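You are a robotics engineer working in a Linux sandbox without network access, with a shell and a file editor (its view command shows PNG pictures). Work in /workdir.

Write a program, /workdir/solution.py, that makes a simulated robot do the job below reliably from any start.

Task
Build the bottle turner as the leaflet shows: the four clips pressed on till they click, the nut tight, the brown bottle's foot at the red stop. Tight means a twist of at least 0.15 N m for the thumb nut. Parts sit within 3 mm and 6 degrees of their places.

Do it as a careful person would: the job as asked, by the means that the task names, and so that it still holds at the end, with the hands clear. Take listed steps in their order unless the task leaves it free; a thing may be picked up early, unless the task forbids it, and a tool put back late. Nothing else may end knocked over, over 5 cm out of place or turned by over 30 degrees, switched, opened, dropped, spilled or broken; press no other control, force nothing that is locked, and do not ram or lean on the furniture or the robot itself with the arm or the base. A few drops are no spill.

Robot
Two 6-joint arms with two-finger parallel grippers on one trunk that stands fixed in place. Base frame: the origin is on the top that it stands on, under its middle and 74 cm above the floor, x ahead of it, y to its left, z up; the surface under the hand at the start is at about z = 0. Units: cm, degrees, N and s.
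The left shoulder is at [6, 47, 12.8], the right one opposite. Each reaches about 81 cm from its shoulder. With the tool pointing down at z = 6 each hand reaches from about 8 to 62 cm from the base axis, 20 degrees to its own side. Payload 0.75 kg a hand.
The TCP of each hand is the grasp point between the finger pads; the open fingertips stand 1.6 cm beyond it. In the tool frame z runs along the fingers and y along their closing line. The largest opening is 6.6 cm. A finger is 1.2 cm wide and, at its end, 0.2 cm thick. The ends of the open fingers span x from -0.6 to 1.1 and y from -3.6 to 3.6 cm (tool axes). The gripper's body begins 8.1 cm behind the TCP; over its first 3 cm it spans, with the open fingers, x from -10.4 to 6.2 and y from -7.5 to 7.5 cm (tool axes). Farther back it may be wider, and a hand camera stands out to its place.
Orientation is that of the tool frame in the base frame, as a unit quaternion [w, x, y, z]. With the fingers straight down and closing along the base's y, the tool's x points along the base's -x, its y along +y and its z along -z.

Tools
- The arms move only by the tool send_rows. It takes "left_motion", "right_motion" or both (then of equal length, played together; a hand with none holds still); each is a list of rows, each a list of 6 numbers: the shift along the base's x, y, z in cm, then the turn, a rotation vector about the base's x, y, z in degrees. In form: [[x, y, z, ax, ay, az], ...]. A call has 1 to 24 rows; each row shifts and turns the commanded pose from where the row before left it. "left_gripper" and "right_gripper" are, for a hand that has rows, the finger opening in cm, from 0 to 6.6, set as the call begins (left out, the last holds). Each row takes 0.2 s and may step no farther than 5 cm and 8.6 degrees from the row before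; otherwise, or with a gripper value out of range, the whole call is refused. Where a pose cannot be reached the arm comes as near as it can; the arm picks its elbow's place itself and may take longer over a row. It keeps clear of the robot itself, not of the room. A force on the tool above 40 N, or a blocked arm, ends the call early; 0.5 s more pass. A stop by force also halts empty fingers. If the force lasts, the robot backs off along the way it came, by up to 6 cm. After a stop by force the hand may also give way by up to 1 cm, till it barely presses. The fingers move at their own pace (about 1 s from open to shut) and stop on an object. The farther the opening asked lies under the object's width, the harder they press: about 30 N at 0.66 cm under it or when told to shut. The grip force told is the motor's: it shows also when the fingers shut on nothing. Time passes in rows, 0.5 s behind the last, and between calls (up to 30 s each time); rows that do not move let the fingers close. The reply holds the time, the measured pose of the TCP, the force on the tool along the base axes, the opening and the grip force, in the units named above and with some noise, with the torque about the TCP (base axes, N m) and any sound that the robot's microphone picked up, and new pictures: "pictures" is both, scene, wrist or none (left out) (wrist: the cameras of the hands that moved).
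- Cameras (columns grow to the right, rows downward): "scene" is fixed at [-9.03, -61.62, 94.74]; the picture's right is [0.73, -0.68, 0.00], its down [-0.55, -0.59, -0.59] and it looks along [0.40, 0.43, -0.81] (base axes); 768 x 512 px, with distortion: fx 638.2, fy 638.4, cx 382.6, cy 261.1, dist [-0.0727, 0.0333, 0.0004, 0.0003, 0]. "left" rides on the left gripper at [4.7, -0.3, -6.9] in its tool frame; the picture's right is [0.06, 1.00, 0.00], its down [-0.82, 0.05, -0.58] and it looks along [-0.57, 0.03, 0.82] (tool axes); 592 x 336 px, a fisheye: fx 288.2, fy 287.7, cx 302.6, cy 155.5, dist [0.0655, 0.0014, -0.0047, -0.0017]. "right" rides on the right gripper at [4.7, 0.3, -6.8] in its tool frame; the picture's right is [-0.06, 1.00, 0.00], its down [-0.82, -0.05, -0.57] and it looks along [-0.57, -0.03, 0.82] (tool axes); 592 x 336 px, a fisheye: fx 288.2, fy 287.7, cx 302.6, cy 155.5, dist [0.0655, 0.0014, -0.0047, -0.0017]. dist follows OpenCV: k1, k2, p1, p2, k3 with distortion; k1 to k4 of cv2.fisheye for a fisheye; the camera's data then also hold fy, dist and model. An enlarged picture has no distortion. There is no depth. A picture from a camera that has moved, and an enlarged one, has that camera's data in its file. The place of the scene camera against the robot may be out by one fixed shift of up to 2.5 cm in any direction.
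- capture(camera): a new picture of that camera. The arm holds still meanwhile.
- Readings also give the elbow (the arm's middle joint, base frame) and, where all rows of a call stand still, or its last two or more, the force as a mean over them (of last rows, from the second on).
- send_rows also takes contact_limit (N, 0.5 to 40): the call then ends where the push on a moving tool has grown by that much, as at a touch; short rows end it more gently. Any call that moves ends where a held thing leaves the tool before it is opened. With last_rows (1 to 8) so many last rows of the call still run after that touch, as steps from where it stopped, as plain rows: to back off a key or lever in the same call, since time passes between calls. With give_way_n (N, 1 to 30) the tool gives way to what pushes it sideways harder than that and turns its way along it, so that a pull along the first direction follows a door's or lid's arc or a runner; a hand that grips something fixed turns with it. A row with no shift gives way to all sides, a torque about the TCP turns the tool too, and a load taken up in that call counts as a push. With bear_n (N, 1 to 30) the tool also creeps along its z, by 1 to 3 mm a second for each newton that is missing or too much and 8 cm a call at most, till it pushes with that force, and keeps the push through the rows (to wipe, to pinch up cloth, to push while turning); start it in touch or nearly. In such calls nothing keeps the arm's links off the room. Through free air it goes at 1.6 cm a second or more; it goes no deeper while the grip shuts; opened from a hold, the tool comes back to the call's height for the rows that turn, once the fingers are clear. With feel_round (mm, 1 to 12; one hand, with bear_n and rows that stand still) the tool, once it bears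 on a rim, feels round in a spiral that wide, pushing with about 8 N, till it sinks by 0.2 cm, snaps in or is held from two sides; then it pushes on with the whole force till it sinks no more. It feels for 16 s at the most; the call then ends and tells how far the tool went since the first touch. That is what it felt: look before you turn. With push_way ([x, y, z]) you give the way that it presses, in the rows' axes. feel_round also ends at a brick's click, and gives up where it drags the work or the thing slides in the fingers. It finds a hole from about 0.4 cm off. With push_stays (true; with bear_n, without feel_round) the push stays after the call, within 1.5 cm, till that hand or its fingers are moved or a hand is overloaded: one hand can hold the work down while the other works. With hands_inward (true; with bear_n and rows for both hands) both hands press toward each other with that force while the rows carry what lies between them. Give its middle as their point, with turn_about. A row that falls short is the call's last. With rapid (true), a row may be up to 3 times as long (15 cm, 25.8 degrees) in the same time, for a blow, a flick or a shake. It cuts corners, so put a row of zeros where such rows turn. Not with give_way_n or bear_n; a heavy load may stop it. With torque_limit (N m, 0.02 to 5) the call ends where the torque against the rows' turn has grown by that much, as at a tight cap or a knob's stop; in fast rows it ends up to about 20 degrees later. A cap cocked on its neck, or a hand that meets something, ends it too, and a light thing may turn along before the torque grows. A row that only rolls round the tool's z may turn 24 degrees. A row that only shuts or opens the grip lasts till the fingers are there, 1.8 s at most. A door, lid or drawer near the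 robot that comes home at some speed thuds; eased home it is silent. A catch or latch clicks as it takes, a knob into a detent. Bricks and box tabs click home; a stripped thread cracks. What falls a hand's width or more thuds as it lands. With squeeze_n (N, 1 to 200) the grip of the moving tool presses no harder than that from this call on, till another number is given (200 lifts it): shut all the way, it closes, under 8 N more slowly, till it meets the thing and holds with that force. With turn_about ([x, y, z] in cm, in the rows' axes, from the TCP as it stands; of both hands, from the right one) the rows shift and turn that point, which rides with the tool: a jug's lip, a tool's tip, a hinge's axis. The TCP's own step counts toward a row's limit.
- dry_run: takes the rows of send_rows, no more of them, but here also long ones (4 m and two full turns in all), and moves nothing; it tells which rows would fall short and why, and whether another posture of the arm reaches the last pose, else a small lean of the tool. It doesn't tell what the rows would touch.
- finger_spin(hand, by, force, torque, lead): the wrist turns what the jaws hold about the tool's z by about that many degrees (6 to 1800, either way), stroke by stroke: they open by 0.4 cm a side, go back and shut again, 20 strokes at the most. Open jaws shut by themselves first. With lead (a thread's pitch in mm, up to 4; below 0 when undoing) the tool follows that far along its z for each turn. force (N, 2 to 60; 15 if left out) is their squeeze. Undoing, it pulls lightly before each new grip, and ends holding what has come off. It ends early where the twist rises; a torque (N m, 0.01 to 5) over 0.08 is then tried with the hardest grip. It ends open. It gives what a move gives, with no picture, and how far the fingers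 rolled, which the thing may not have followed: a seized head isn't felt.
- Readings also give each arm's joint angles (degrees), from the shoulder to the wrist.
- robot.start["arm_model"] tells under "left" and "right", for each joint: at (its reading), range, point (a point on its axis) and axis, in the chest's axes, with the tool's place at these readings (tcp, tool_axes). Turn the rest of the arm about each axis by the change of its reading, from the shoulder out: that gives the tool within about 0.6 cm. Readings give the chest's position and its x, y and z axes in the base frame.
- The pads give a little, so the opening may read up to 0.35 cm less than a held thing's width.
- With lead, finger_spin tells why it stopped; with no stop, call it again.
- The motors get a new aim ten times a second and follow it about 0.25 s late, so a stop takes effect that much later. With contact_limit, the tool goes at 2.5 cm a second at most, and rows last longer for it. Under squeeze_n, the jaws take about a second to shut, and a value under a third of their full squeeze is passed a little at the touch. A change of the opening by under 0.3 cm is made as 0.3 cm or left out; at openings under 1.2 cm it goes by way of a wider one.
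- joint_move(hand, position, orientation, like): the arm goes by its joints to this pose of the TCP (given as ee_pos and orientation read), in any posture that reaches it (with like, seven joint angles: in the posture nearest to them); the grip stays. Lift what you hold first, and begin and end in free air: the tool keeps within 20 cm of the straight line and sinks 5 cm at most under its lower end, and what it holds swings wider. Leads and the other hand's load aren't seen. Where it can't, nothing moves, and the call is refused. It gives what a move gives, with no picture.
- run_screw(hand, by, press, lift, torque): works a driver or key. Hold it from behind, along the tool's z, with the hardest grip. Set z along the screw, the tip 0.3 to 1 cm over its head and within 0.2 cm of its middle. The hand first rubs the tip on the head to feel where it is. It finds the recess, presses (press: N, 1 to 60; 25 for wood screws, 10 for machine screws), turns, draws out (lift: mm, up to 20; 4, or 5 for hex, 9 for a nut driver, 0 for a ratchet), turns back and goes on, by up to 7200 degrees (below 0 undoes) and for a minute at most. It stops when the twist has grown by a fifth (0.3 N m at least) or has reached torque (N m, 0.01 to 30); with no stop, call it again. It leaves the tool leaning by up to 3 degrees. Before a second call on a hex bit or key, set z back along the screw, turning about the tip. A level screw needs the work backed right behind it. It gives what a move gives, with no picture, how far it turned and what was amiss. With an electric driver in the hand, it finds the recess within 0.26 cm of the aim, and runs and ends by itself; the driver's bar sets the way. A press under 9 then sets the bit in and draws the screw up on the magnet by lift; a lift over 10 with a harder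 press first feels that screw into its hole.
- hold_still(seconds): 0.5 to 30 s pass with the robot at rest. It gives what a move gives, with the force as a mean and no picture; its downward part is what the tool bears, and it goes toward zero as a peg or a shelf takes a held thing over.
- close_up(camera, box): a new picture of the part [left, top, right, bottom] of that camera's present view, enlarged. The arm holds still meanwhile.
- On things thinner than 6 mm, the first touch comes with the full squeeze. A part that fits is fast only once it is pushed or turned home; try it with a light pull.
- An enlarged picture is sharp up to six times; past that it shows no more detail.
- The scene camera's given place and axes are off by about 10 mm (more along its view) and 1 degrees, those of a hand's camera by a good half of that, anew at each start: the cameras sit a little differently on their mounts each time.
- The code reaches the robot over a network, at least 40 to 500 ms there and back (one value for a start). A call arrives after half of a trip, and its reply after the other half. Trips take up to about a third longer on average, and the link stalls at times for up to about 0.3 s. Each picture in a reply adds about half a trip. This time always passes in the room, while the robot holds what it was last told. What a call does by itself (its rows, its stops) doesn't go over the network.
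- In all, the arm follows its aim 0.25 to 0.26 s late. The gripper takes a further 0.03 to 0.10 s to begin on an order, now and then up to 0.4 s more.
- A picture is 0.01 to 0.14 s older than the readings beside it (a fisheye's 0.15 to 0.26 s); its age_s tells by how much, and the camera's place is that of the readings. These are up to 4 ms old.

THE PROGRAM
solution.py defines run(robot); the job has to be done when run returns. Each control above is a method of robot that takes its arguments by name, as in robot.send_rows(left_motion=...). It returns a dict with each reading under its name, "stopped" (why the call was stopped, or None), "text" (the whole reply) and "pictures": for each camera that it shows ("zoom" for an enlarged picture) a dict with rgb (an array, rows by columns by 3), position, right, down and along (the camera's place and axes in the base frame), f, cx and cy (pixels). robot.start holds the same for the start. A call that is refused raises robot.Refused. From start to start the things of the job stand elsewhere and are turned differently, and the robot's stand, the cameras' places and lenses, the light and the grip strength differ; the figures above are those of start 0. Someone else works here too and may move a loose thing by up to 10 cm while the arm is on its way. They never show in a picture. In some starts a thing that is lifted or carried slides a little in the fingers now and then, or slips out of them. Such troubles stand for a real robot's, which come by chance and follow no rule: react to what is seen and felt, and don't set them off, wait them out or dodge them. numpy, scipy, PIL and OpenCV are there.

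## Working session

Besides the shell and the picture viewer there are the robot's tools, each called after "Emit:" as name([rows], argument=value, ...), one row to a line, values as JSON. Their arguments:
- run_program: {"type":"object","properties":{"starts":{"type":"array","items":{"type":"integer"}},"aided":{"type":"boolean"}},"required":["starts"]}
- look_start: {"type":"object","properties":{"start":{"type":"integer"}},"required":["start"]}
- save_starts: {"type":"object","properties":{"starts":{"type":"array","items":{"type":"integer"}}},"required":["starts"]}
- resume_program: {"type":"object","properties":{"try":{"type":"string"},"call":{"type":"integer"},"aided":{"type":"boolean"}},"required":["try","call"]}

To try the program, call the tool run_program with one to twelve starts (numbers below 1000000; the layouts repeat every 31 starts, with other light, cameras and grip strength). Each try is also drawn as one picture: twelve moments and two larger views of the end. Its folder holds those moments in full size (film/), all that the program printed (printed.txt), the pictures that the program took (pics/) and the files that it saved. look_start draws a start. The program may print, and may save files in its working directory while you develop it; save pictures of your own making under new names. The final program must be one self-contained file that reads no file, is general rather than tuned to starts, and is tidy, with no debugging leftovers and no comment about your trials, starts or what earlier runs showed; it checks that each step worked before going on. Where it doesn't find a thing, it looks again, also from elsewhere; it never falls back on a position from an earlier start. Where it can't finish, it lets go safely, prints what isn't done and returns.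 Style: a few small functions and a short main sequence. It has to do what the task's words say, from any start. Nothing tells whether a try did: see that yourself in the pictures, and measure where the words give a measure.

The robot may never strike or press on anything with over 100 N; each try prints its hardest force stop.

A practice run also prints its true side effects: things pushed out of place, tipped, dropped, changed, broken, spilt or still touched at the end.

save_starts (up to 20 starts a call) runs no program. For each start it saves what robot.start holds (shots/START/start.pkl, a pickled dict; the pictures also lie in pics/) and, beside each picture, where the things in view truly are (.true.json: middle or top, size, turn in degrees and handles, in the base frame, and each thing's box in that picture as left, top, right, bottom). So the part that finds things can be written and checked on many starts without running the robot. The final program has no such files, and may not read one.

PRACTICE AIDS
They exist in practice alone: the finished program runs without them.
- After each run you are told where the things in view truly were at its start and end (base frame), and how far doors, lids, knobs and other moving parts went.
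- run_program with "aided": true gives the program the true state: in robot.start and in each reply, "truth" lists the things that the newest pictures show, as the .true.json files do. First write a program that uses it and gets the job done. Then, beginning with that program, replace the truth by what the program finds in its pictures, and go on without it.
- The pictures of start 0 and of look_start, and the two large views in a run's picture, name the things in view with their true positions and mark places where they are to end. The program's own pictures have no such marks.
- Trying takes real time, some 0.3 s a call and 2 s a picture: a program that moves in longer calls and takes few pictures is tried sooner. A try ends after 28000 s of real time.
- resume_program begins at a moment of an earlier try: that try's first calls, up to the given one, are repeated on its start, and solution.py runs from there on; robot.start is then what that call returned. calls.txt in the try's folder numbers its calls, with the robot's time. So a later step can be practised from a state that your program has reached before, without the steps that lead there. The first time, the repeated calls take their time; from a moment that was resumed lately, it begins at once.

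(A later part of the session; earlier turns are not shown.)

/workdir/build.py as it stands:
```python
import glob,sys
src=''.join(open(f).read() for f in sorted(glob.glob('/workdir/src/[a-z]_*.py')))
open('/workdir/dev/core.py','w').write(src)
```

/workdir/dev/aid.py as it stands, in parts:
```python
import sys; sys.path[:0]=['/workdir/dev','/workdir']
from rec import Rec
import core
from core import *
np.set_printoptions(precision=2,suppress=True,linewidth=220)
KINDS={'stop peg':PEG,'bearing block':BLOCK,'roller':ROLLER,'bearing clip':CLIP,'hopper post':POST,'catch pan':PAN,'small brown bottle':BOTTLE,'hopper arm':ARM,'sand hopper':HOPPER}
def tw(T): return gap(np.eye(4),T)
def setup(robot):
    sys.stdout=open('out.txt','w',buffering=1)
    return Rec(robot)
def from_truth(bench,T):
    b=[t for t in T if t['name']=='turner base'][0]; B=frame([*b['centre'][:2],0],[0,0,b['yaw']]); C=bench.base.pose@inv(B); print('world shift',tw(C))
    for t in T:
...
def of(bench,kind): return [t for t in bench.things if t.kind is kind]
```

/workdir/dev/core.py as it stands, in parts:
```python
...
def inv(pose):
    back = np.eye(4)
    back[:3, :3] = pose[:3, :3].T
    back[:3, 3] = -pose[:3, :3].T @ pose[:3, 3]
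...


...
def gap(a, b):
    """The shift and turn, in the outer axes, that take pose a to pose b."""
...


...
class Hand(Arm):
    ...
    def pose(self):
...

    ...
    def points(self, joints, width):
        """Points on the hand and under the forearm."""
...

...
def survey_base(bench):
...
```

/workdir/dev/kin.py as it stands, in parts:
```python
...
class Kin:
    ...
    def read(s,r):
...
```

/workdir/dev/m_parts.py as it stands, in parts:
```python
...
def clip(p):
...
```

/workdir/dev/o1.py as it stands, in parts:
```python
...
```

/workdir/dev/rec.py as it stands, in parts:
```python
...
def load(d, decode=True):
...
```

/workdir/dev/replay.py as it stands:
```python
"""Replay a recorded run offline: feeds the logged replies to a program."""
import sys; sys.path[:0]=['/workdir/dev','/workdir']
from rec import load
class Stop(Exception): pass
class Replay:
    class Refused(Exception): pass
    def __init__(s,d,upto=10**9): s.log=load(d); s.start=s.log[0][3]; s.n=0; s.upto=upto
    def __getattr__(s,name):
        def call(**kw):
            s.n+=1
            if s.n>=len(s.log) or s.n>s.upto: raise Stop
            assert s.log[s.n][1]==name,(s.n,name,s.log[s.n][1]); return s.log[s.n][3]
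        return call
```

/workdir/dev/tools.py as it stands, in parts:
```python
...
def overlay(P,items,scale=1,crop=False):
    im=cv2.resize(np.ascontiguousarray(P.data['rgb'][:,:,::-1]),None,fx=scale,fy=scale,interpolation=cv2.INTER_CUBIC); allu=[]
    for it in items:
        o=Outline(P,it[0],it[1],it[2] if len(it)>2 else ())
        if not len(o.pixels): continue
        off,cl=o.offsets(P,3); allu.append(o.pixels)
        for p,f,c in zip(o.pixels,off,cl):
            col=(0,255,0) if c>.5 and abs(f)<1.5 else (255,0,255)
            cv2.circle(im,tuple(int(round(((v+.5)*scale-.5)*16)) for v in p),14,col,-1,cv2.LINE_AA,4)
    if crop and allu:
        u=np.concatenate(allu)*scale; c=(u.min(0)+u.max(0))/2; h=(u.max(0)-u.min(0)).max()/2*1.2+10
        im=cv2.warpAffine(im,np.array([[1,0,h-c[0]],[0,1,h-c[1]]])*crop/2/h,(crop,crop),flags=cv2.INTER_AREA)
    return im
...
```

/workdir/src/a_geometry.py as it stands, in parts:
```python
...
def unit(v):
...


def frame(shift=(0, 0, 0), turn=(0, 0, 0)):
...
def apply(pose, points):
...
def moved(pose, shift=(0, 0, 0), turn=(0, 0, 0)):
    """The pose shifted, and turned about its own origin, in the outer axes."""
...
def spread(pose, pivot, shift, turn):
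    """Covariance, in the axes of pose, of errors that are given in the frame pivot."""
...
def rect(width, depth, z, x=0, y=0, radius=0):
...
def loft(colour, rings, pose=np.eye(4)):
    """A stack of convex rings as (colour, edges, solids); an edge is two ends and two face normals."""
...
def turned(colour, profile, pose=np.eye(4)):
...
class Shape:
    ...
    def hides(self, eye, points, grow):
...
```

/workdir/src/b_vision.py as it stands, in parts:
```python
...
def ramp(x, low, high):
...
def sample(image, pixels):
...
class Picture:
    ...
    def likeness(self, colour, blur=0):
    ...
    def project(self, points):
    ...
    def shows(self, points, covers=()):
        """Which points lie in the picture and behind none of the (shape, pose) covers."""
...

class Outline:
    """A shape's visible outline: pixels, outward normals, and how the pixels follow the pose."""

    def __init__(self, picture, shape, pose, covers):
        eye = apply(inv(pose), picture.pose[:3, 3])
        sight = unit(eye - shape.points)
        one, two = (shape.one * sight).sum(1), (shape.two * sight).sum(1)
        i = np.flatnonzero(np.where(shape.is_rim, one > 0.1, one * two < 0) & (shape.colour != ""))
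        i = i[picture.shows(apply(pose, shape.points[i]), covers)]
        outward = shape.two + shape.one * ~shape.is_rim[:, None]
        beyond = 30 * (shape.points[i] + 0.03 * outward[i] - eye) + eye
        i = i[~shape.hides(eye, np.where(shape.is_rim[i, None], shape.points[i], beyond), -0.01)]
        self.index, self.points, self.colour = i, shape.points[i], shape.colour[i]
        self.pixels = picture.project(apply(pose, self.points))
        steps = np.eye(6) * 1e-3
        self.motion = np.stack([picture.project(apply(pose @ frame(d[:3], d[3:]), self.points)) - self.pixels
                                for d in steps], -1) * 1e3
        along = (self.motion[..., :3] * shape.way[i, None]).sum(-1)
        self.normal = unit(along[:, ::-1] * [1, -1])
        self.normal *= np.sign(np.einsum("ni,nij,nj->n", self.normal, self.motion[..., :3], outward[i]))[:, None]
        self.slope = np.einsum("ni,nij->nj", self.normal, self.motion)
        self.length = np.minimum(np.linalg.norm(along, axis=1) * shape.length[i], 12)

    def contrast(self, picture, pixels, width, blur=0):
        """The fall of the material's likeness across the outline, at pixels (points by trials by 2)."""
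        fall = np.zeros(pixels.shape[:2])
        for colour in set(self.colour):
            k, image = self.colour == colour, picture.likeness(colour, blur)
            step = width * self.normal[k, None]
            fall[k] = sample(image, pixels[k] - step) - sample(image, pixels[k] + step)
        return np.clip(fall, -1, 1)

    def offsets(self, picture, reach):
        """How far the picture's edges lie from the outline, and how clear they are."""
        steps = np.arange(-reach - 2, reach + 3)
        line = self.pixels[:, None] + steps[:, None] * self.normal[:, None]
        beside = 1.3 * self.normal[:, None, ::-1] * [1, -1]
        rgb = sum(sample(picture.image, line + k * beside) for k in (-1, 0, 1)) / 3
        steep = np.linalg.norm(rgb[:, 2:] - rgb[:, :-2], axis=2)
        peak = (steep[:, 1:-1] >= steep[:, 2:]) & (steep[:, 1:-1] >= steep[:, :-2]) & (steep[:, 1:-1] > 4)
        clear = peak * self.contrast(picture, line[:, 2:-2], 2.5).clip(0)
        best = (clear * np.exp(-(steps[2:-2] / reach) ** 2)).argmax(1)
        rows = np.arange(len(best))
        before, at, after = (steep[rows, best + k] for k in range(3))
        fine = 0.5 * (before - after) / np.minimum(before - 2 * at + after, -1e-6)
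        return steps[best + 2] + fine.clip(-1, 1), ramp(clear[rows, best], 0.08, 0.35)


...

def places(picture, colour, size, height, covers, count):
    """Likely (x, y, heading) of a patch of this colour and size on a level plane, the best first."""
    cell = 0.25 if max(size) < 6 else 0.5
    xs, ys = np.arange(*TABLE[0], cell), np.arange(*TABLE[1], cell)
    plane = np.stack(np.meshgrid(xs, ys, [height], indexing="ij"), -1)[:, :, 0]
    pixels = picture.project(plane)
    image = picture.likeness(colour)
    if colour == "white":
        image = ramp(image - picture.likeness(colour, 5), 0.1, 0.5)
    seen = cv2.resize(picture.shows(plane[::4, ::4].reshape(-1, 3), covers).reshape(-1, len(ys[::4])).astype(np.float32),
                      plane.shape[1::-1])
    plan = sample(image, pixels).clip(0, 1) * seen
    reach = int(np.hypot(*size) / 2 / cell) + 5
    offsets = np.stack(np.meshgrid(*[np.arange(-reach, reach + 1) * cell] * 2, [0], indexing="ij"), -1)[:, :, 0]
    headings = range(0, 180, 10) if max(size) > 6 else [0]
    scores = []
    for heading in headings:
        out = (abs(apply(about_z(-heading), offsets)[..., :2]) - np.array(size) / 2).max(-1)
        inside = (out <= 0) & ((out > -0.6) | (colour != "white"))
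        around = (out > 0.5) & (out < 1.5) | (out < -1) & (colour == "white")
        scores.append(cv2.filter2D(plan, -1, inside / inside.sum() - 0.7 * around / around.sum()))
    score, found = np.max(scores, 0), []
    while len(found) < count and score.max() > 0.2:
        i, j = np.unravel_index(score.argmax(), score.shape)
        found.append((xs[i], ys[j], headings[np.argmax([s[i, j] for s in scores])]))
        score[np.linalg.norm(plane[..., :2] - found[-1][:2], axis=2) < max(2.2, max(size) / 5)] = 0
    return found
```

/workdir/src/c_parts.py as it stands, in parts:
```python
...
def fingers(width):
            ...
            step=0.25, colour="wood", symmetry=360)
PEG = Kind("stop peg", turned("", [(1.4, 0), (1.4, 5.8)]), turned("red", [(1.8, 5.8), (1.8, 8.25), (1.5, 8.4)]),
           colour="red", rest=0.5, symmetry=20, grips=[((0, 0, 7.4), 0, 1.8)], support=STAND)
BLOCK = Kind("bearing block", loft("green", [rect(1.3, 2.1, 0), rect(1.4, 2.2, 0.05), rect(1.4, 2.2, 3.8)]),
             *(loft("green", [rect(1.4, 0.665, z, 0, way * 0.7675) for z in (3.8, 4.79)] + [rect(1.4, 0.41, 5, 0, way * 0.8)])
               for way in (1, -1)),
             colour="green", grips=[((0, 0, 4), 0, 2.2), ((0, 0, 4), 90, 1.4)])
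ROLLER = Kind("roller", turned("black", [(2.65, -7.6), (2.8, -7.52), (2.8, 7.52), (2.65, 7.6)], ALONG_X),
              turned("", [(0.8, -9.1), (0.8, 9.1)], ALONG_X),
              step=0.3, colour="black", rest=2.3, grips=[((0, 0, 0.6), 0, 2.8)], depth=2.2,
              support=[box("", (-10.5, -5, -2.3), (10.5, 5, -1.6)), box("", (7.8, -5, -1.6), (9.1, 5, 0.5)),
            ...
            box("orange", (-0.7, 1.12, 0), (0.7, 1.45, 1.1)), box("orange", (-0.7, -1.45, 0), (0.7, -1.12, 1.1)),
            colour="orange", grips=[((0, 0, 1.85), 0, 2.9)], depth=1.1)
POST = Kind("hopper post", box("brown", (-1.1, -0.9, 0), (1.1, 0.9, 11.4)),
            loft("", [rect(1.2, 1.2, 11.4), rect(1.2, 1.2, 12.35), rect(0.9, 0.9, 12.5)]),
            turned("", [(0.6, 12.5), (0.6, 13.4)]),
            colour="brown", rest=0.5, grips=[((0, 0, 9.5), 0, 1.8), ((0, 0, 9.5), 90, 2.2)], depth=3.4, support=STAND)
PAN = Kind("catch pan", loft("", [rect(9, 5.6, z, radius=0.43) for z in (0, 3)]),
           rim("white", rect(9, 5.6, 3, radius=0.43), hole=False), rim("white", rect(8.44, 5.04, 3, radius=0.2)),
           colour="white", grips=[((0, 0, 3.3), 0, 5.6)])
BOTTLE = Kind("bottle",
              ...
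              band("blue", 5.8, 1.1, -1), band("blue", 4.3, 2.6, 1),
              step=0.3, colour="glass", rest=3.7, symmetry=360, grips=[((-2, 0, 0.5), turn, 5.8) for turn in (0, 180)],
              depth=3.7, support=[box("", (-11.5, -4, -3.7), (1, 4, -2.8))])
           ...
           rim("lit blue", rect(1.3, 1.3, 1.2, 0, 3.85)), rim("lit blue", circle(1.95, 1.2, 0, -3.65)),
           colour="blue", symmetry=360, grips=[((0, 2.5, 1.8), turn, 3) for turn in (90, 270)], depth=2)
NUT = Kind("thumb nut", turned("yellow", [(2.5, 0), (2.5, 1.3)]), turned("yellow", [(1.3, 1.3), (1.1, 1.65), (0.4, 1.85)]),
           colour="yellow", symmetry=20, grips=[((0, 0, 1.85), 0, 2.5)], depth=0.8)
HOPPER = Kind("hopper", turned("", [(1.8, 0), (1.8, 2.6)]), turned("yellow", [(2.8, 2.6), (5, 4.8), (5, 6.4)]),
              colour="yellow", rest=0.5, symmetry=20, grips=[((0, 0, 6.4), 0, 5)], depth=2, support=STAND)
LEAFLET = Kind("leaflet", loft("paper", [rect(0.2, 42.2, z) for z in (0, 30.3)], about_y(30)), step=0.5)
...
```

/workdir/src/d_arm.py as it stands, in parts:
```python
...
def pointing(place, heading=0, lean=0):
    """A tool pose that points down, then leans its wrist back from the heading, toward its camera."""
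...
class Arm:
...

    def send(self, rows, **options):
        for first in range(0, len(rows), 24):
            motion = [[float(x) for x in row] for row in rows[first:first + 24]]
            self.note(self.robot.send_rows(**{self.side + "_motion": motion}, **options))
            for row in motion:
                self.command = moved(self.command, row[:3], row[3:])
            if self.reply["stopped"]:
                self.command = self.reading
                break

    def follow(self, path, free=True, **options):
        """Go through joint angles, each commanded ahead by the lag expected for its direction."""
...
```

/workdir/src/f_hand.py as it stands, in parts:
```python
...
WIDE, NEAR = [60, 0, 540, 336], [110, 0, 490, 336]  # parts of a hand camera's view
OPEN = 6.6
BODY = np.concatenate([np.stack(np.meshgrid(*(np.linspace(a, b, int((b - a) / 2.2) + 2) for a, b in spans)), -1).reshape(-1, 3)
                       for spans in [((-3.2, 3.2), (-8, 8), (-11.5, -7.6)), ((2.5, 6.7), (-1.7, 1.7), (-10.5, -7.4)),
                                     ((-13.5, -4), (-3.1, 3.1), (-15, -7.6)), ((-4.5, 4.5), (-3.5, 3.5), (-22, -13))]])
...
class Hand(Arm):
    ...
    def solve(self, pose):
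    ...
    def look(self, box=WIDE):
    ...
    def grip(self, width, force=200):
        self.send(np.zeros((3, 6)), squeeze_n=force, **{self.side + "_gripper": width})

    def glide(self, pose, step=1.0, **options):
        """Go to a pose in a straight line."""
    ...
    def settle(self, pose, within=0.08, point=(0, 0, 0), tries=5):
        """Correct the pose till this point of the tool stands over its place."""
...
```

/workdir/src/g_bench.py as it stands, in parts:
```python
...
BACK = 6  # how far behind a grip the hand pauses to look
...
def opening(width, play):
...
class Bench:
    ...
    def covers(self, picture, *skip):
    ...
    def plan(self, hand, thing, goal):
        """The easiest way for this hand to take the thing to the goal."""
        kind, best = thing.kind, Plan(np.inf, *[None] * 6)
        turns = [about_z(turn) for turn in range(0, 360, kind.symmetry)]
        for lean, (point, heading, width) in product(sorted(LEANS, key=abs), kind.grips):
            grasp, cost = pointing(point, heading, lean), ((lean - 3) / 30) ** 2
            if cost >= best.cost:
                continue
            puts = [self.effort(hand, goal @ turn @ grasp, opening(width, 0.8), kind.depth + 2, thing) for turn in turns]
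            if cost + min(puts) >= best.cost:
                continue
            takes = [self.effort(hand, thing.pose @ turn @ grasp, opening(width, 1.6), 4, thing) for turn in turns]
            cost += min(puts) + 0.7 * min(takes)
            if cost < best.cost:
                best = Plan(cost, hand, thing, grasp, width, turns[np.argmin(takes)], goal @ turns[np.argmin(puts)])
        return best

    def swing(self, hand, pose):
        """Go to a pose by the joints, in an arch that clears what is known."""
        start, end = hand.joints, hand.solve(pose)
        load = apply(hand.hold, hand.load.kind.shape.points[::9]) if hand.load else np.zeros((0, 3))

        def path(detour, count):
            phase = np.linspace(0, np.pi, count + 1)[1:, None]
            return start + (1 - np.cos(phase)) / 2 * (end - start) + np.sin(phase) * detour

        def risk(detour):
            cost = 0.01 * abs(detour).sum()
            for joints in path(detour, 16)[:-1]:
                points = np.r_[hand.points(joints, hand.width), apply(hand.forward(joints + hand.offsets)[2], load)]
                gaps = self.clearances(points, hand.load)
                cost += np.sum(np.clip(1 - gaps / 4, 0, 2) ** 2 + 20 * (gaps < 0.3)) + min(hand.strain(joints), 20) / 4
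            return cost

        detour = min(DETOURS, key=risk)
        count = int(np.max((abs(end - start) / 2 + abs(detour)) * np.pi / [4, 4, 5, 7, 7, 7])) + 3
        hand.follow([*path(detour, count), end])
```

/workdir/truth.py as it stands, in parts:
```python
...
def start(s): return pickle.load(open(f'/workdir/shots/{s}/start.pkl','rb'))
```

```bash
cd /workdir && python3 - <<'E'
p='/workdir/src/b_vision.py'; s=open(p).read()
a=s.index('class Outline:'); b=s.index('def places(')
s=s[:a]+'''class Outline:
    """A shape's visible edges: pixels, outward normals, and how the pixels follow the pose."""

    def __init__(self, picture, shape, pose, covers):
        eye = apply(inv(pose), picture.pose[:3, 3])
        sight = unit(eye - shape.points)
        one, two = (shape.one * sight).sum(1), (shape.two * sight).sum(1)
        crease = (np.minimum(one, two) > 0.1) & ((shape.one * shape.two).sum(1) < 0.9)
        i = np.flatnonzero(np.where(shape.is_rim, one > 0.1, (one * two < 0) | crease) & (shape.colour != ""))
        i = i[picture.shows(apply(pose, shape.points[i]), covers)]
        i = i[~shape.hides(eye, shape.points[i], -0.01)]
        outward = shape.two[i] + shape.one[i] * ~shape.is_rim[i, None]
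        backed = shape.hides(eye, 30 * (shape.points[i] + 0.03 * outward - eye) + eye, -0.01)
        self.colour = np.where(~shape.is_rim[i] & (crease[i] | backed), "any", shape.colour[i])
        self.index, self.points, self.border = i, shape.points[i], self.colour != "any"
        self.pixels = picture.project(apply(pose, self.points))
        self.motion = np.stack([picture.project(apply(pose @ frame(d[:3], d[3:]), self.points)) - self.pixels
                                for d in np.eye(6) * 1e-3], -1) * 1e3
        along = (self.motion[..., :3] * shape.way[i, None]).sum(-1)
        self.normal = unit(along[:, ::-1] * [1, -1])
        self.normal *= np.sign(np.einsum("ni,nij,nj->n", self.normal, self.motion[..., :3], outward))[:, None]
        self.slope = np.einsum("ni,nij->nj", self.normal, self.motion)
        self.length = np.minimum(np.linalg.norm(along, axis=1) * shape.length[i], 12)

    def contrast(self, picture, pixels, width, blur=0):
        """The fall of the material's likeness across the outline, at pixels (points by trials by 2)."""
        fall = np.zeros(pixels.shape[:2])
        for colour in set(self.colour[self.border]):
            k, image = self.colour == colour, picture.likeness(colour, blur)
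            step = width * self.normal[k, None]
            fall[k] = sample(image, pixels[k] - step) - sample(image, pixels[k] + step)
        return np.clip(fall, -1, 1)

    def offsets(self, picture, reach):
        """How far the picture's edges lie from the outline, and how clear they are (over 0.5: of the right colour)."""
        steps = np.arange(-reach - 2, reach + 3)
        line = self.pixels[:, None] + steps[:, None] * self.normal[:, None]
        beside = 1.3 * self.normal[:, None, ::-1] * [1, -1]
        rgb = sum(sample(picture.image, line + k * beside) for k in (-1, 0, 1)) / 3
        steep = np.linalg.norm(rgb[:, 2:] - rgb[:, :-2], axis=2)
        peak = (steep[:, 1:-1] >= steep[:, 2:]) & (steep[:, 1:-1] >= steep[:, :-2])
        clear = peak * ramp(steep[:, 1:-1], 3, 9) * (0.5 + 0.5 * ramp(self.contrast(picture, line[:, 2:-2], 2.5), 0.08, 0.35))
        best = (clear * (1 + steep[:, 1:-1] / 300) * np.exp(-(steps[2:-2] / reach) ** 2)).argmax(1)
        rows = np.arange(len(best))
        before, at, after = (steep[rows, best + k] for k in range(3))
        fine = 0.5 * (before - after) / np.minimum(before - 2 * at + after, -1e-6)
        return steps[best + 2] + fine.clip(-1, 1), clear[rows, best]


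def likely_steps(picture, outline, cov):
    """A few pose changes within cov that put the outline on its material's borders."""
    random = np.random.default_rng(0)
    root = np.linalg.cholesky(cov)
    motion, length = outline.motion @ root, outline.length * outline.border
    loose = np.sqrt((np.square(outline.slope @ root)).sum(1).mean())
    widest = max(2, np.linalg.norm(outline.pixels.std(0)) / 4)
    trials, jitter = np.zeros((1, 6)), 1.3
    while jitter * loose > 1.5 or len(trials) == 1:
        trials = np.r_[trials, trials[random.integers(len(trials), size=700)] + jitter * random.normal(size=(700, 6))]
        width = 2 ** round(np.log2(np.clip(jitter * loose / 3, 2, min(widest, 16))))
        pixels = outline.pixels[:, None] + (motion @ trials.T).transpose(0, 2, 1)
        score = length @ outline.contrast(picture, pixels, width, width / 2) / length.sum()
        trials = trials[np.argsort(0.004 * (trials ** 2).sum(1) - score)[:20]]
        jitter *= 0.55
    return trials[[0, 4, 19]] @ root.T


class Fit:
    """A shape's pose in a picture; share is how much of its border was found, score counts all its edges."""

    def __init__(self, picture, shape, guess, cov, covers, step, reaches):
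        self.pose, self.cov = guess @ frame(step[:3], step[3:]), cov
        self.share = self.score = self.seen = 0.0
        prior = np.linalg.inv(cov)
        for reach in reaches:
            outline = Outline(picture, shape, self.pose, covers)
            if outline.border.sum() < 8:
                return
            offset, clear = outline.offsets(picture, reach)
            drift = gap(np.eye(4), inv(guess) @ self.pose)
            weight = clear ** 2 * outline.length / max(outline.length @ outline.border, 100) * 80
            step = np.zeros(6)
            for scale in np.maximum(reach * np.array([0.7, 0.35, 0.2, 0.1]), 0.6):
                pull = outline.slope.T * weight / (1 + ((offset - outline.slope @ step) / scale) ** 2)
                self.cov = np.linalg.inv(prior + pull @ outline.slope)
                step = self.cov @ (pull @ offset - prior @ drift)
            self.pose = self.pose @ frame(step[:3], step[3:])
        miss = abs(offset - outline.slope @ step)
        self.seen = outline.length @ outline.border
        self.share = (ramp(clear, 0.5, 1) * (miss < 1.5)) @ outline.length / self.seen
        self.score = (np.sqrt(clear) / (1 + miss ** 2)) @ outline.length / self.seen - 0.002 * drift @ prior @ drift


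def fit(picture, shape, guess, cov, covers=()):
    """The best fit of the shape near the guessed pose."""
    outline = Outline(picture, shape, guess, covers)
    starts = [(np.zeros(6), (3, 3, 2))]
    if outline.border.sum() >= 8:
        starts += zip(likely_steps(picture, outline, cov), [(4, 3, 3, 2), (8, 5, 3, 2), (6, 4, 3, 2)])
    return max((Fit(picture, shape, guess, cov, covers, *start) for start in starts), key=lambda found: found.score)


'''+s[b:]
open(p,'w').write(s)
p='/workdir/dev/tools.py'; s=open(p).read()
s=s.replace("col=(0,255,0) if c>.5 and abs(f)<1.5 else (255,0,255)","col=(0,255,0) if c>.7 and abs(f)<1.5 else (255,255,0) if c>.3 and abs(f)<1.5 else (255,0,255)")
open(p,'w').write(s)
E
python3 build.py; cd dev; python3 o1.py
```

```text
34 0.7587461645965029 [-0.09 -0.08  0.07  0.08  0.09 -0.02] [0.01 0.03 0.01 0.34 0.12 0.4 ]
38 0.6854028158893517 [-0.01 -0.01  0.09  1.1   0.07 -0.05] [0.01 0.02 0.02 0.36 0.15 0.46]
41 0.7855366881057597 [-0.02 -0.02  0.08  0.81  0.14 -0.03] [0.01 0.02 0.01 0.34 0.15 0.42]
48 0.8460435666124936 [-0.01 -0.02  0.07  0.68  0.13 -0.12] [0.01 0.02 0.01 0.32 0.15 0.41]
76 0.841604429446777 [-0.06  0.11  0.02  0.27 -0.03  0.39] [0.01 0.01 0.02 0.17 0.31 0.47]
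80 0.7485435093251235 [-0.09  0.01  0.04 -0.01 -0.45  0.01] [0.01 0.01 0.02 0.17 0.33 0.47]
83 0.6754222686797338 [-0.02  0.01 -0.23  0.05 -2.69 -0.28] [0.02 0.01 0.02 0.18 0.32 0.47]
85 0.6656154049250319 [-0.02  0.01 -0.23  0.04 -2.62 -0.35] [0.02 0.01 0.02 0.18 0.33 0.46]
```

```bash
cd /workdir
python3 - <<'E'
p='/workdir/src/c_parts.py'; s=open(p).read()
for a,b in [('((0, 0, 7.4), 0, 1.8)','((0, 0, 6.7), 0, 1.8)'),('[((0, 0, 4), 0, 2.2), ((0, 0, 4), 90, 1.4)]','[((0, 0, 3), 0, 2.2), ((0, 0, 3), 90, 1.4)]'),('((0, 0, 0.6), 0, 2.8)','((0, 0, -0.45), 0, 2.8)'),
 ('((0, 0, 1.85), 0, 2.9)','((0, 0, 0.8), 0, 2.9)'),('[((0, 0, 9.5), 0, 1.8), ((0, 0, 9.5), 90, 2.2)]','[((0, 0, 8.5), 0, 1.8), ((0, 0, 8.5), 90, 2.2)]'),('((0, 0, 3.3), 0, 5.6)','((0, 0, 2.1), 0, 5.6)'),
 ('((-2, 0, 0.5), turn','((-2, 0, -0.5), turn'),('((0, 2.5, 1.8), turn','((0, 2.5, 0.75), turn'),('((0, 0, 1.85), 0, 2.5)','((0, 0, 0.75), 0, 2.5)'),('((0, 0, 6.4), 0, 5)','((0, 0, 5.3), 0, 5)'),
 ('turned("", [(1.4, 0), (1.4, 5.8)])','turned("any", [(1.4, 0), (1.4, 5.8)])'),('turned("", [(0.8, -9.1)','turned("any", [(0.8, -9.1)'),('loft("", [rect(1.2, 1.2, 11.4)','loft("any", [rect(1.2, 1.2, 11.4)'),('turned("", [(0.6, 12.5)','turned("any", [(0.6, 12.5)')]:
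    assert a in s,a; s=s.replace(a,b)
open(p,'w').write(s)
p='/workdir/src/g_bench.py'; s=open(p).read()
s=s.replace('grasp, cost = pointing(point, heading, lean), ','grasp, cost = pointing(point, heading, lean) @ frame(-PAD), ')
s=s.replace('''    def swing(self, hand, pose):''','''    def swing(self, hand, pose, **options):''').replace('hand.follow([*path(detour, count), end])','hand.follow([*path(detour, count), end], **options)')
open(p,'w').write(s)
p='/workdir/src/f_hand.py'; s=open(p).read()
s=s.replace('OPEN = 6.6\n','OPEN = 6.6\nPAD = np.array([0.28, 0, 1.1])  # the point near the fingertips that grips\n')
s=s.replace('''self.send(np.zeros((3, 6)), squeeze_n=force, **{self.side + "_gripper": width})''','''self.send(np.zeros((2, 6)), squeeze_n=force, width=width)''')
open(p,'w').write(s)
p='/workdir/src/d_arm.py'; s=open(p).read()
s=s.replace('''    def send(self, rows, **options):
''','''    def send(self, rows, width=None, **options):
        if width is not None:
            options[self.side + "_gripper"] = float(width)
''')
open(p,'w').write(s)
E
cat > src/i_work.py <<'E'


# ---------------------------------------------------------------- taking and fitting a part


def take(bench, plan):
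    """Grip the thing and lift it; False if it isn't where it was, or isn't held."""
    hand, thing = plan.hand, plan.thing
    thing.pose = thing.pose @ plan.turn
    bench.swing(hand, thing.pose @ plan.grasp @ at(-BACK), width=opening(plan.width, 1.6))
    for backs, doubt in (((2.8, 0), 0.35), ((0,), 0.1)):
        picture = hand.look(NEAR)
        found = sight(picture, thing, bench.covers(picture, thing), doubt, 15 * doubt)
        print("see", thing.kind.name, "%.2f %.2f %d" % (found.share, found.score, found.seen), gap(thing.pose, found.pose))
        thing.pose = found.pose
        for back in backs:
            hand.settle(thing.pose @ plan.grasp @ at(-back), 0.25 if back else 0.12, PAD)
    hold = inv(hand.pose) @ thing.pose
    hand.grip(0)
    print("grip", hand.width, gap(inv(plan.grasp), hold))
    hand.load, hand.hold = thing, hold
    hand.glide(moved(hand.pose, (0, 0, 4)))
    return True


def sight_load(hand, picture):
    """Measure how the load sits in the fingers."""
    guess = hand.pose @ hand.hold
    found = fit(picture, hand.load.kind.shape, guess, spread(guess, hand.pose @ frame(PAD), (0.2, 0.1, 0.3), (1, 3, 1.5)), picture.fingers)
    print("held %.2f %.2f %d" % (found.share, found.score, found.seen), gap(hand.hold, inv(hand.pose) @ found.pose))
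    hand.hold, hand.load.pose = inv(hand.pose) @ found.pose, found.pose
    return found
E
python3 build.py
cat > solution.py <<'E'
import sys; sys.path.insert(0,'/workdir/dev')
from aid import *
import time
def run(robot):
    robot=setup(robot)
    bench=Bench(robot); survey_base(bench); from_truth(bench,robot.start['truth'])
    L,R=bench.hands; h=L
    seat=frame((3.4,.6,1.2)) if bench.base.pose[1,3]<0 else frame((-13.4,-4.6,1.2))
    P=min((bench.plan(L,th,bench.base.pose@seat) for th in of(bench,BLOCK) if th.seat is None),key=lambda p:p.cost)
    print('plan',P.cost,tw(P.grasp),P.width); take(bench,P); seat=inv(bench.base.pose)@P.goal
    bench.swing(h,moved(P.goal,(0,0,3.2))@inv(h.hold))
    def rep(n): print('  ',n,h.reply['clock'],gap(S,h.pose@h.hold),h.reply.get('left_mean force'),h.reply['stopped'],'cmd',gap(h.reading,h.command)[:3],[l for l in h.reply['text'].split('\n') if 'touch' in l or 'feel' in l])
    for off in ((0,0),(.15,0),(0,.15),(-.25,0),(0,-.25),(.2,.2),(-.35,.1)):
        pic=h.look(NEAR); sight_load(h,pic); F=sight(pic,bench.base,bench.covers(pic,bench.base),.2,1); print('base %.2f'%F.share,gap(bench.base.pose,F.pose))
        S=F.pose@seat; A=moved(S,(*off,0))
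        h.settle(A@at(2.2)@inv(h.hold),.1,h.hold[:3,3]); h.settle(A@at(1.55)@inv(h.hold),.08,h.hold[:3,3]); rep('off %s'%(off,))
        h.follow([h.solve(A@at(u)@inv(h.hold)) for u in (1.3,1.0,.7)],free=False); rep('push')
        h.send(np.zeros((5,6)),bear_n=6,push_way=[0,0,-1]); rep('bear')
        if gap(S,h.pose@h.hold)[2]>.7:
            h.send(np.zeros((3,6)),bear_n=10,feel_round=4,push_way=[0,0,-1]); rep('feel')
        h.glide(moved(h.pose,(0,0,2.5)),free=False); rep('up')
        h.glide(S@at(3.2)@inv(h.hold)); rep('up2'); print(h.lag[:,0],h.lag[:,1])
    h.settle(S@at(1.55)@inv(h.hold),.08,h.hold[:3,3]); h.follow([h.solve(S@at(u)@inv(h.hold)) for u in (1.3,1.0,.5,0)],free=False); h.grip(P.width+.8)
E
```

```text
(no output)
```

Emit:
run_program(starts=[5,22], aided=true)

```text
start 5: the program ran to its end; ended at 244 s after 140 calls; force stops 0; side effects: none; picture: runs/014_start5/film.png
truly, at the start (base frame, cm): turner base middle [37.9, -6.2, 2.3], turned -96.0 degrees; bearing block middle [29.6, 40.1, 2.5], turned -113.0 degrees; bearing block middle [19.5, 29.2, 2.5], turned -50.0 degrees; bearing block middle [17.5, 16.9, 2.5], turned -124.0 degrees; bearing block middle [23.8, 12.3, 2.5], turned -57.0 degrees; roller middle [48.0, 29.3, 2.3], turned -111.0 degrees; roller middle [54.0, 27.0, 2.3], turned -111.0 degrees; small brown bottle middle [47.6, -44.2, 3.7], turned -112.0 degrees; stop peg middle [33.1, -31.7, 4.7], turned 101.0 degrees; hopper post middle [34.4, -38.2, 7.2], turned -79.0 degrees; hopper arm middle [11.7, -30.9, 0.6], turned 160.0 degrees; sand hopper middle [35.9, -45.9, 3.7], turned 101.0 degrees; catch pan middle [22.4, -31.3, 1.5], turned -57.0 degrees; bearing clip middle [15.5, 38.6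, 0.7], turned -98.0 degrees; bearing clip middle [34.3, 17.3, 0.7], turned -53.0 degrees; bearing clip middle [26.5, 21.1, 0.7], turned -127.0 degrees
truly, at the end (base frame, cm): turner base middle [37.9, -6.1, 2.3], turned -96.0 degrees; bearing block middle [38.2, -9.6, 3.7], turned -96.0 degrees; bearing block middle [19.5, 29.2, 2.5], turned -50.0 degrees; bearing block middle [17.5, 16.9, 2.5], turned -124.0 degrees; bearing block middle [23.8, 12.3, 2.5], turned -57.0 degrees; roller middle [48.0, 29.3, 2.3], turned -111.0 degrees; roller middle [54.0, 27.0, 2.3], turned -111.0 degrees; small brown bottle middle [47.6, -44.2, 3.7], turned -112.0 degrees; stop peg middle [33.1, -31.7, 4.7], turned 101.0 degrees; hopper post middle [34.4, -38.2, 7.2], turned -79.0 degrees; hopper arm middle [11.7, -30.9, 0.6], turned 160.0 degrees; sand hopper middle [35.9, -45.9, 3.7], turned 101.0 degrees; catch pan middle [22.4, -31.3, 1.5], turned -57.0 degrees; bearing clip middle [15.5, 38.6, 0.7], turned -98.0 degrees; bearing clip middle [34.3, 17.3, 0.7], turned -53.0 degrees; bearing clip middle [26.5, 21.1, 0.7], turned -127.0 degrees

start 22: the program ran to its end; ended at 211 s after 119 calls; force stops 0; side effects: none; picture: runs/014_start22/film.png
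truly, at the start (base frame, cm): turner base middle [34.6, 11.5, 2.3], turned -88.0 degrees; bearing block middle [18.8, 47.1, 2.5], turned -99.0 degrees; bearing block middle [28.4, 46.9, 2.5], turned -107.0 degrees; bearing block middle [23.6, 30.6, 2.5], turned -81.0 degrees; bearing block middle [27.8, 34.1, 2.5], turned -117.0 degrees; roller middle [40.1, 41.9, 2.3], turned -99.0 degrees; roller middle [46.4, 40.9, 2.3], turned -99.0 degrees; small brown bottle middle [48.7, -26.5, 3.7], turned -112.0 degrees; stop peg middle [34.5, -17.9, 4.7], turned 85.0 degrees; hopper post middle [33.9, -24.6, 7.2], turned -95.0 degrees; hopper arm middle [25.0, -26.7, 0.6], turned 171.0 degrees; sand hopper middle [33.2, -32.4, 3.7], turned 85.0 degrees; catch pan middle [21.4, -7.6, 1.5], turned -89.0 degrees; bearing clip middle [23.1, 53.8, 0.7], turned -99.0 degrees; bearing clip middle [30.1, 50.8, 0.7], turned -104.0 degrees; bearing clip middle [21.3, 42.2, 0.7], turned -89.0 degrees
truly, at the end (base frame, cm): turner base middle [34.6, 11.5, 2.3], turned -88.0 degrees; bearing block middle [18.8, 47.1, 2.5], turned -99.0 degrees; bearing block middle [29.5, 24.8, 3.7], turned -88.0 degrees; bearing block middle [23.6, 30.6, 2.5], turned -81.0 degrees; bearing block middle [27.8, 34.1, 2.5], turned -117.0 degrees; roller middle [40.1, 41.9, 2.3], turned -99.0 degrees; roller middle [46.4, 40.9, 2.3], turned -99.0 degrees; small brown bottle middle [48.7, -26.5, 3.7], turned -112.0 degrees; stop peg middle [34.5, -17.9, 4.7], turned 85.0 degrees; hopper post middle [33.9, -24.6, 7.2], turned -95.0 degrees; hopper arm middle [25.0, -26.7, 0.6], turned 171.0 degrees; sand hopper middle [33.2, -32.4, 3.7], turned 85.0 degrees; catch pan middle [21.4, -7.6, 1.5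], turned -89.0 degrees; bearing clip middle [23.1, 53.8, 0.7], turned -99.0 degrees; bearing clip middle [30.1, 50.8, 0.7], turned -104.0 degrees; bearing clip middle [21.3, 42.2, 0.7], turned -89.0 degrees
```

```bash
cd /workdir; cat runs/014_start5/out.txt runs/014_start22/out.txt | grep -v '^base [lr]' | cut -c1-210
```

```text
calib [ 37.54  -6.26 -95.83  -1.41   0.42  -0.35   2.68  -0.1   -3.02   1.14   0.52  -0.18  -2.77   0.71  -0.8 ] [7.9 0.9 1.4 2.7 0.8 1.4]
world shift [-0.38 -0.17  0.    0.    0.    0.17]
plan 1.0658940333987839 [ -0.31   0.     4.09   0.   150.     0.  ] 2.2
see bearing block 0.93 1.09 416 [ 0.54 -0.14  0.05 -0.28  0.07  0.42]
see bearing block 0.74 0.92 652 [ 0.05  0.05  0.02 -0.08  0.27 -1.1 ]
grip 2.09 [-0.07 -0.02  0.04  0.13 -0.08 -0.2 ]
held 0.36 0.83 585 [-0.03  0.01 -0.02  0.17 -1.8  -0.16]
base 1.00 [-0.16 -0.14  0.02 -0.08  0.57 -0.27]
   off (0, 0) 100.3 [-0.04  0.03  1.44 -0.03  0.19 -0.15] None None cmd [ 0.01 -0.5   1.47] []
   push 101.6 [ 0.05  0.02  0.61 -0.38  0.27 -0.08] None None cmd [-0.28 -0.47 -0.41] []
   bear 103.3 [ 0.04 -0.04  0.07 -0.95  0.27 -0.06] [4.54, -2.88, 8.73] None cmd [-0.29 -0.45  0.12] []
   up 104.7 [ 0.06  0.    0.81 -0.91  0.55 -0.23] None None cmd [ 0.28 -0.53  3.7 ] []
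   up2 106.2 [ 0.1  -0.13  1.93 -0.3  -0.08 -0.29] None None cmd [ 0.02 -0.43  1.26] []
[-0.42 -1.49  0.83  0.77 -2.12 -0.26] [0.19 0.77 0.79 0.38 0.45 0.33]
held 0.54 0.89 578 [ 0.01  0.    0.01 -0.03  0.26 -0.03]
base 1.00 [-0.14 -0.14  0.06 -0.11  0.5  -0.25]
   off (0.15, 0) 116.6 [ 0.17 -0.13  1.44 -0.29 -0.25 -0.2 ] None None cmd [ 0.26 -0.32  2.4 ] []
   push 117.8 [ 0.08  0.03  0.3   0.08 -0.01 -0.58] None None cmd [ 0.38 -0.13  0.74] []
   bear 119.5 [ 0.07 -0.03  0.04 -0.42  0.31 -0.2 ] [1.8, -2.36, 9.0] None cmd [ 0.36 -0.1   1.  ] []
   up 121.0 [ 0.06  0.01  1.65 -0.65  0.21 -0.24] None None cmd [ 0.24 -0.46  4.24] []
   up2 122.3 [-0.    0.15  2.17  0.07  0.05 -0.15] None None cmd [ 0.03 -0.59  2.34] []
[-0.49 -1.75 -0.42  1.49 -0.93 -1.03] [0.19 0.96 1.09 0.09 0.7  0.38]
held 0.46 0.87 582 [-0.04  0.02  0.02 -0.47 -0.76  0.18]
base 1.00 [-0.12 -0.14  0.06 -0.13  0.48 -0.23]
   off (0, 0.15) 130.7 [ 0.02  0.1   1.61 -0.02 -0.12 -0.3 ] None None cmd [ 0.18 -0.42  1.81] []
   push 131.9 [-0.04  0.05  0.59 -0.18 -0.07 -0.23] None None cmd [ 0.09 -0.18  1.09] []
   bear 133.6 [ 0.04 -0.02  0.01 -0.6   0.1  -0.16] [4.07, -4.54, 9.2] None cmd [-0.01 -0.14  1.66] []
   up 135.1 [ 0.    0.04  1.1  -0.51  0.09 -0.41] None None cmd [ 0.2  -0.5   5.47] []
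   up2 136.6 [ 0.08 -0.03  2.28 -0.35 -0.07 -0.17] None None cmd [-0.06 -0.46  2.78] []
[-0.6  -1.63 -2.06  1.9   0.66 -1.88] [0.15 0.99 0.98 0.06 0.51 0.26]
held 0.47 0.87 576 [-0.01  0.01  0.01 -0.15 -0.11 -0.07]
base 1.00 [-0.11 -0.13  0.14 -0.18  0.47 -0.26]
   off (-0.25, 0) 148.1 [-0.16 -0.02  1.62  0.03  0.05 -0.08] None None cmd [ 0.19 -0.45  2.87] []
   push 149.3 [-0.02  0.01  0.42 -0.02 -0.32 -0.34] None None cmd [-0.23 -0.6   2.53] []
   bear 151.0 [ 0.03 -0.01 -0.06 -0.25 -0.17 -0.24] [1.55, 0.67, 8.46] None cmd [-0.3  -0.59  3.01] []
   up 152.5 [-0.04  0.11  0.53 -0.18 -0.16 -0.47] None None cmd [ 0.14 -0.58  7.11] []
   up2 153.9 [-0.11  0.33  1.16  0.47  0.27 -0.09] None None cmd [ 0.15 -0.66  4.97] []
[-0.67 -1.19 -5.73  2.26  3.13 -2.76] [0.14 1.03 0.98 0.07 0.66 0.32]
held 0.23 0.80 581 [ 0.02  0.02  0.01 -0.43  0.07 -0.09]
base 0.99 [-0.16 -0.09  0.08 -0.1   0.41 -0.33]
   off (0, -0.25) 165.7 [-0.07 -0.29  1.2   0.08  0.09 -0.04] None None cmd [ 0.24 -0.35  5.29] []
   push 166.9 [ 0.25 -0.53  1.19 -0.96 -0.34 -0.21] None None cmd [-0.03 -0.21  2.45] []
   bear 168.6 [ 0.25 -0.53  1.19 -0.96 -0.34 -0.21] [-3.14, 4.95, 9.01] None cmd [-0.03 -0.21  2.45] []
   feel 182.4 [ 0.08 -0.01 -0.01 -1.48 -0.49  0.03] [2.46, -2.8, 11.04] stopped in row 3 (left hand): it sank and bears again, or is held from two sides; the commanded pose is now the measured one cmd [0. 0. 0.
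   up 184.1 [ 0.67 -1.02  8.44 -3.57 -3.36  0.9 ] None None cmd [-0.19  0.15  0.44] []
   up2 186.1 [ 0.45 -0.49  6.71 -0.17 -2.08  1.09] None None cmd [-0.1   0.24 -0.56] []
[-0.42 -1.75 -1.57  1.42  1.99 -1.97] [0.24 0.61 1.25 0.37 0.7  0.38]
held 0.53 0.89 576 [-0.03 -0.02 -0.01  0.42 -0.29 -0.16]
base 0.99 [-0.18 -0.07  0.05 -0.05  0.44 -0.34]
   off (0.2, 0.2) 199.3 [ 0.31  0.04  1.93 -0.41 -0.07  0.07] None None cmd [-0.05 -0.11  1.33] []
   push 200.6 [ 0.07 -0.04  0.83 -0.17 -0.23 -0.23] None None cmd [-0.17  0.08 -0.82] []
   bear 202.3 [ 0.05 -0.08  0.04 -0.75 -0.01 -0.04] [4.99, -5.38, 6.69] None cmd [-0.19  0.08 -0.03] []
   up 203.8 [ 0.07  0.02  0.86 -0.37 -0.32  0.01] None None cmd [0.04 0.01 3.48] []
   up2 205.3 [-0.02  0.27  1.51  0.83 -0.16 -0.09] None None cmd [ 0.03 -0.01  1.2 ] []
[-0.09 -0.46 -1.27  0.28  0.97 -0.55] [0.22 1.02 0.69 0.3  0.7  0.37]
held 0.35 0.81 581 [ 0.    0.01  0.01 -0.15  0.12 -0.16]
base 1.00 [-0.15 -0.14  0.06 -0.11  0.44 -0.29]
   off (-0.35, 0.1) 215.7 [-0.35  0.1   1.52 -0.   -0.11  0.07] None None cmd [-0.17 -0.17  1.2 ] []
   push 216.9 [-0.3  -0.1   1.23 -0.91  0.08  0.07] None None cmd [-0.07  0.28 -0.28] []
   bear 218.6 [-0.28 -0.11  1.23 -0.91  0.08  0.07] [-2.67, 3.95, 8.37] None cmd [-0.09  0.29 -0.28] []
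   feel 232.8 [ 0.04  0.05  0.06 -1.79 -1.08  0.5 ] [2.89, -2.11, 10.75] stopped in row 3 (left hand): it sank and bears again, or is held from two sides; the commanded pose is now the measured one cmd [0. 0. 0
   up 234.3 [ 0.38 -0.34  4.66 -2.33 -1.45  0.64] None None cmd [-0.25  0.18  1.67] []
   up2 235.6 [ 0.2  -0.12  5.09 -0.03 -0.29  0.37] None None cmd [-0.34  0.05 -0.74] []
[-0.04 -1.42  0.82  0.06  0.55 -0.4 ] [0.17 1.   0.12 0.13 0.06 0.13]
calib [ 34.7   11.34 -88.77   0.15   0.08   0.01  -0.85  -0.49  -4.6   -0.47   0.08   0.18   0.49   0.53  -2.82] [1.1 0.4 1.2 0.7 1.1 0.7]
world shift [-0.05  0.3   0.    0.    0.   -0.77]
plan 0.010000000000000002 [  0.28   0.     4.1    0.   180.     0.  ] 2.2
see bearing block 0.81 1.25 267 [-0.44 -0.03  0.06  0.03  0.23  0.59]
see bearing block 0.96 1.28 481 [ 0.02 -0.04  0.01 -0.26  0.08 -0.16]
grip 2.08 [ 0.01  0.11 -0.1  -0.15 -0.18  0.07]
held 0.68 1.19 448 [-0.03 -0.09  0.01  0.08 -0.25 -0.06]
base 1.00 [-0.16  0.03 -0.01  0.14  0.15 -0.01]
   off (0, 0) 97.5 [-0.03  0.04  1.48  0.    0.03 -0.18] None None cmd [ 0.16 -0.01 -0.22] []
   push 98.6 [ 0.01 -0.06  0.59  0.18  0.18 -0.16] None None cmd [ 0.1   0.03 -0.62] []
   bear 100.2 [ 0.01 -0.09 -0.    0.02  0.01 -0.15] [0.8, -0.54, 10.62] None cmd [ 0.11  0.05 -0.03] []
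   up 101.6 [ 0.05 -0.19  1.4   0.17  0.19 -0.02] None None cmd [ 0.49 -0.3   1.7 ] []
   up2 102.8 [ 0.02 -0.07  2.    0.16  0.19 -0.2 ] None None cmd [ 0.55 -0.29  1.81] []
[-0.58 -0.49 -0.42  1.36 -0.52 -1.13] [0.1  1.04 0.55 0.03 0.41 0.17]
held 0.54 1.18 449 [ 0.   -0.   -0.01  0.02  0.04 -0.07]
base 1.00 [-0.11  0.   -0.    0.07  0.15  0.01]
   off (0.15, 0) 110.2 [0.14 0.01 1.55 0.19 0.13 0.11] None None cmd [ 0.42 -0.41  1.67] []
   push 111.4 [ 0.32 -0.14  1.19 -0.47 -0.51  0.13] None None cmd [ 0.03  0.13 -0.37] []
   bear 113.0 [ 0.26 -0.06  1.2  -0.3  -0.35  0.13] [-0.93, -0.07, 9.79] None cmd [ 0.08  0.07 -0.38] []
   feel 121.0 [-0.05 -0.02  0.   -0.13 -0.68  0.15] [1.4, -0.73, 11.65] stopped in row 3 (left hand): it sank and bears again, or is held from two sides; the commanded pose is now the measured one cmd [0. 0. 0.
   up 122.4 [ 0.22  0.01  3.17  0.04 -2.03 -0.01] None None cmd [ 0.27 -0.32  1.02] []
   up2 123.4 [ 0.22  0.04  3.74  0.22 -1.22 -0.03] None None cmd [ 0.25 -0.19  0.01] []
[-0.42 -0.53 -0.69  1.07  0.57 -0.89] [0.15 1.13 0.44 0.15 0.31 0.26]
held 0.73 1.26 449 [-0.   -0.   -0.    0.   -0.07  0.03]
base 1.00 [-0.15  0.02 -0.01  0.11  0.14  0.01]
   off (0, 0.15) 131.1 [-0.    0.19  1.67 -0.   -0.11 -0.32] None None cmd [-0.17 -0.1   0.57] []
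   push 132.3 [ 0.05  0.    1.07 -0.33 -0.43  0.51] None None cmd [-0.19  0.21 -0.87] []
   bear 133.9 [-0.05 -0.02  0.16 -0.23 -0.2   0.53] [1.71, -2.89, 4.98] None cmd [-0.11  0.24  0.04] []
   up 135.2 [-0.01 -0.12  2.32  0.14 -0.58  0.47] None None cmd [ 0.29 -0.11  1.48] []
   up2 136.2 [ 0.09 -0.07  2.83  0.38 -0.34 -0.03] None None cmd [ 0.26 -0.11  1.52] []
[-0.16 -0.47 -0.49  0.45  0.65 -0.42] [0.24 1.08 0.57 0.33 0.48 0.38]
held 0.62 1.26 449 [ 0.01 -0.    0.    0.02  0.14 -0.03]
base 1.00 [-0.15 -0.   -0.02  0.12  0.15  0.03]
   off (-0.25, 0) 141.8 [-0.27 -0.06  1.49  0.13  0.08  0.1 ] None None cmd [ 0.02 -0.35  0.42] []
   push 143.0 [-0.04  0.01  0.71 -0.36 -0.41  0.12] None None cmd [-0.25  0.01 -0.04] []
   bear 144.6 [-0.01 -0.    0.01 -0.35 -0.41  0.14] [2.59, -1.07, 5.56] None cmd [-0.27  0.03  0.66] []
   up 146.0 [-0.01  0.01  1.92 -0.54 -0.71  0.01] None None cmd [ 0.27 -0.36  2.19] []
   up2 147.2 [-0.03  0.11  2.65 -0.3  -0.31  0.15] None None cmd [ 0.32 -0.4   2.16] []
[-0.29 -0.71 -1.28  0.3   1.56 -0.44] [0.22 1.05 0.59 0.28 0.46 0.36]
held 0.66 1.24 452 [-0.01  0.   -0.   -0.03 -0.12 -0.01]
base 1.00 [-0.14  0.02 -0.02  0.12  0.14  0.01]
   off (0, -0.25) 154.6 [-0.06 -0.22  1.38  0.01  0.05  0.12] None None cmd [ 0.34 -0.31  1.28] []
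   push 155.8 [ 0.1  -0.4   1.22 -0.49 -0.43 -0.28] None None cmd [-0.    0.06  0.21] []
   bear 157.4 [ 0.09 -0.35  1.24 -0.41 -0.51 -0.28] [0.42, -0.94, 9.29] None cmd [0.02 0.02 0.19] []
   feel 166.1 [ 0.03 -0.05  0.02 -0.3  -0.13 -0.17] [0.06, -1.4, 11.84] stopped in row 3 (left hand): it sank and bears again, or is held from two sides; the commanded pose is now the measured one cmd [0. 0. 0.
   up 167.4 [ 0.07 -0.21  3.78 -0.18 -0.09 -0.26] None None cmd [ 0.28 -0.22  1.  ] []
   up2 168.4 [-0.12  0.17  3.85  0.89  0.45 -0.03] None None cmd [ 0.19 -0.05  0.11] []
[-0.15 -0.9  -1.47  0.07  1.95 -0.18] [0.21 0.97 0.65 0.15 0.6  0.33]
held 0.73 1.26 449 [ 0.01 -0.01  0.01  0.17  0.21 -0.01]
base 1.00 [-0.18  0.02 -0.03  0.12  0.16  0.  ]
   off (0.2, 0.2) 173.2 [0.15 0.17 1.73 0.14 0.12 0.14] None None cmd [-0.15  0.16 -0.53] []
   push 174.4 [ 0.17  0.17  1.19  0.23  0.2  -0.26] None None cmd [-0.12  0.29 -0.9 ] []
   bear 176.0 [ 0.14  0.12  1.16  0.07  0.2  -0.26] [-0.58, -1.5, 8.75] None cmd [-0.09  0.33 -0.87] []
   feel 183.2 [ 0.04 -0.04  0.02 -0.08  0.19 -0.07] [-3.24, -1.62, 11.93] stopped in row 3 (left hand): it sank and bears again, or is held from two sides; the commanded pose is now the measured one cmd [0. 0. 
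   up 184.6 [ 0.13 -0.09  3.19 -0.03  0.31  0.02] None None cmd [ 0.22 -0.3   0.93] []
   up2 185.6 [ 0.1  -0.12  3.46 -0.21 -0.17  0.01] None None cmd [-0.21  0.07  0.54] []
[-0.09 -0.33 -0.61  0.06  0.96 -0.09] [0.22 1.01 0.89 0.16 0.7  0.31]
held 0.68 1.27 449 [-0.01  0.   -0.   -0.01 -0.06  0.02]
base 1.00 [-0.14  0.   -0.02  0.12  0.16  0.01]
   off (-0.35, 0.1) 192.3 [-0.4   0.15  1.56  0.09  0.29  0.03] None None cmd [-0.19 -0.03  0.03] []
   push 193.5 [-0.41  0.09  1.22 -0.07 -0.03  0.04] None None cmd [-0.23  0.11 -1.05] []
   bear 195.1 [-0.41  0.08  1.23  0.01  0.05  0.04] [-1.62, 2.9, 8.74] None cmd [-0.23  0.12 -1.06] []
   feel 204.6 [ 0.02 -0.    0.01  1.    0.18  0.06] [-1.23, 1.84, 11.97] stopped in row 3 (left hand): it sank and bears again, or is held from two sides; the commanded pose is now the measured one cmd [0. 0. 0
   up 206.0 [ 0.   -0.02  2.71  1.38  0.44  0.15] None None cmd [ 0.17 -0.17  0.96] []
   up2 207.0 [ 0.04 -0.11  3.28  0.23 -0.02  0.07] None None cmd [-0.06  0.22  0.5 ] []
[-0.05 -0.36 -0.17  0.05  0.48 -0.16] [0.26 1.03 0.66 0.17 0.57 0.33]
```

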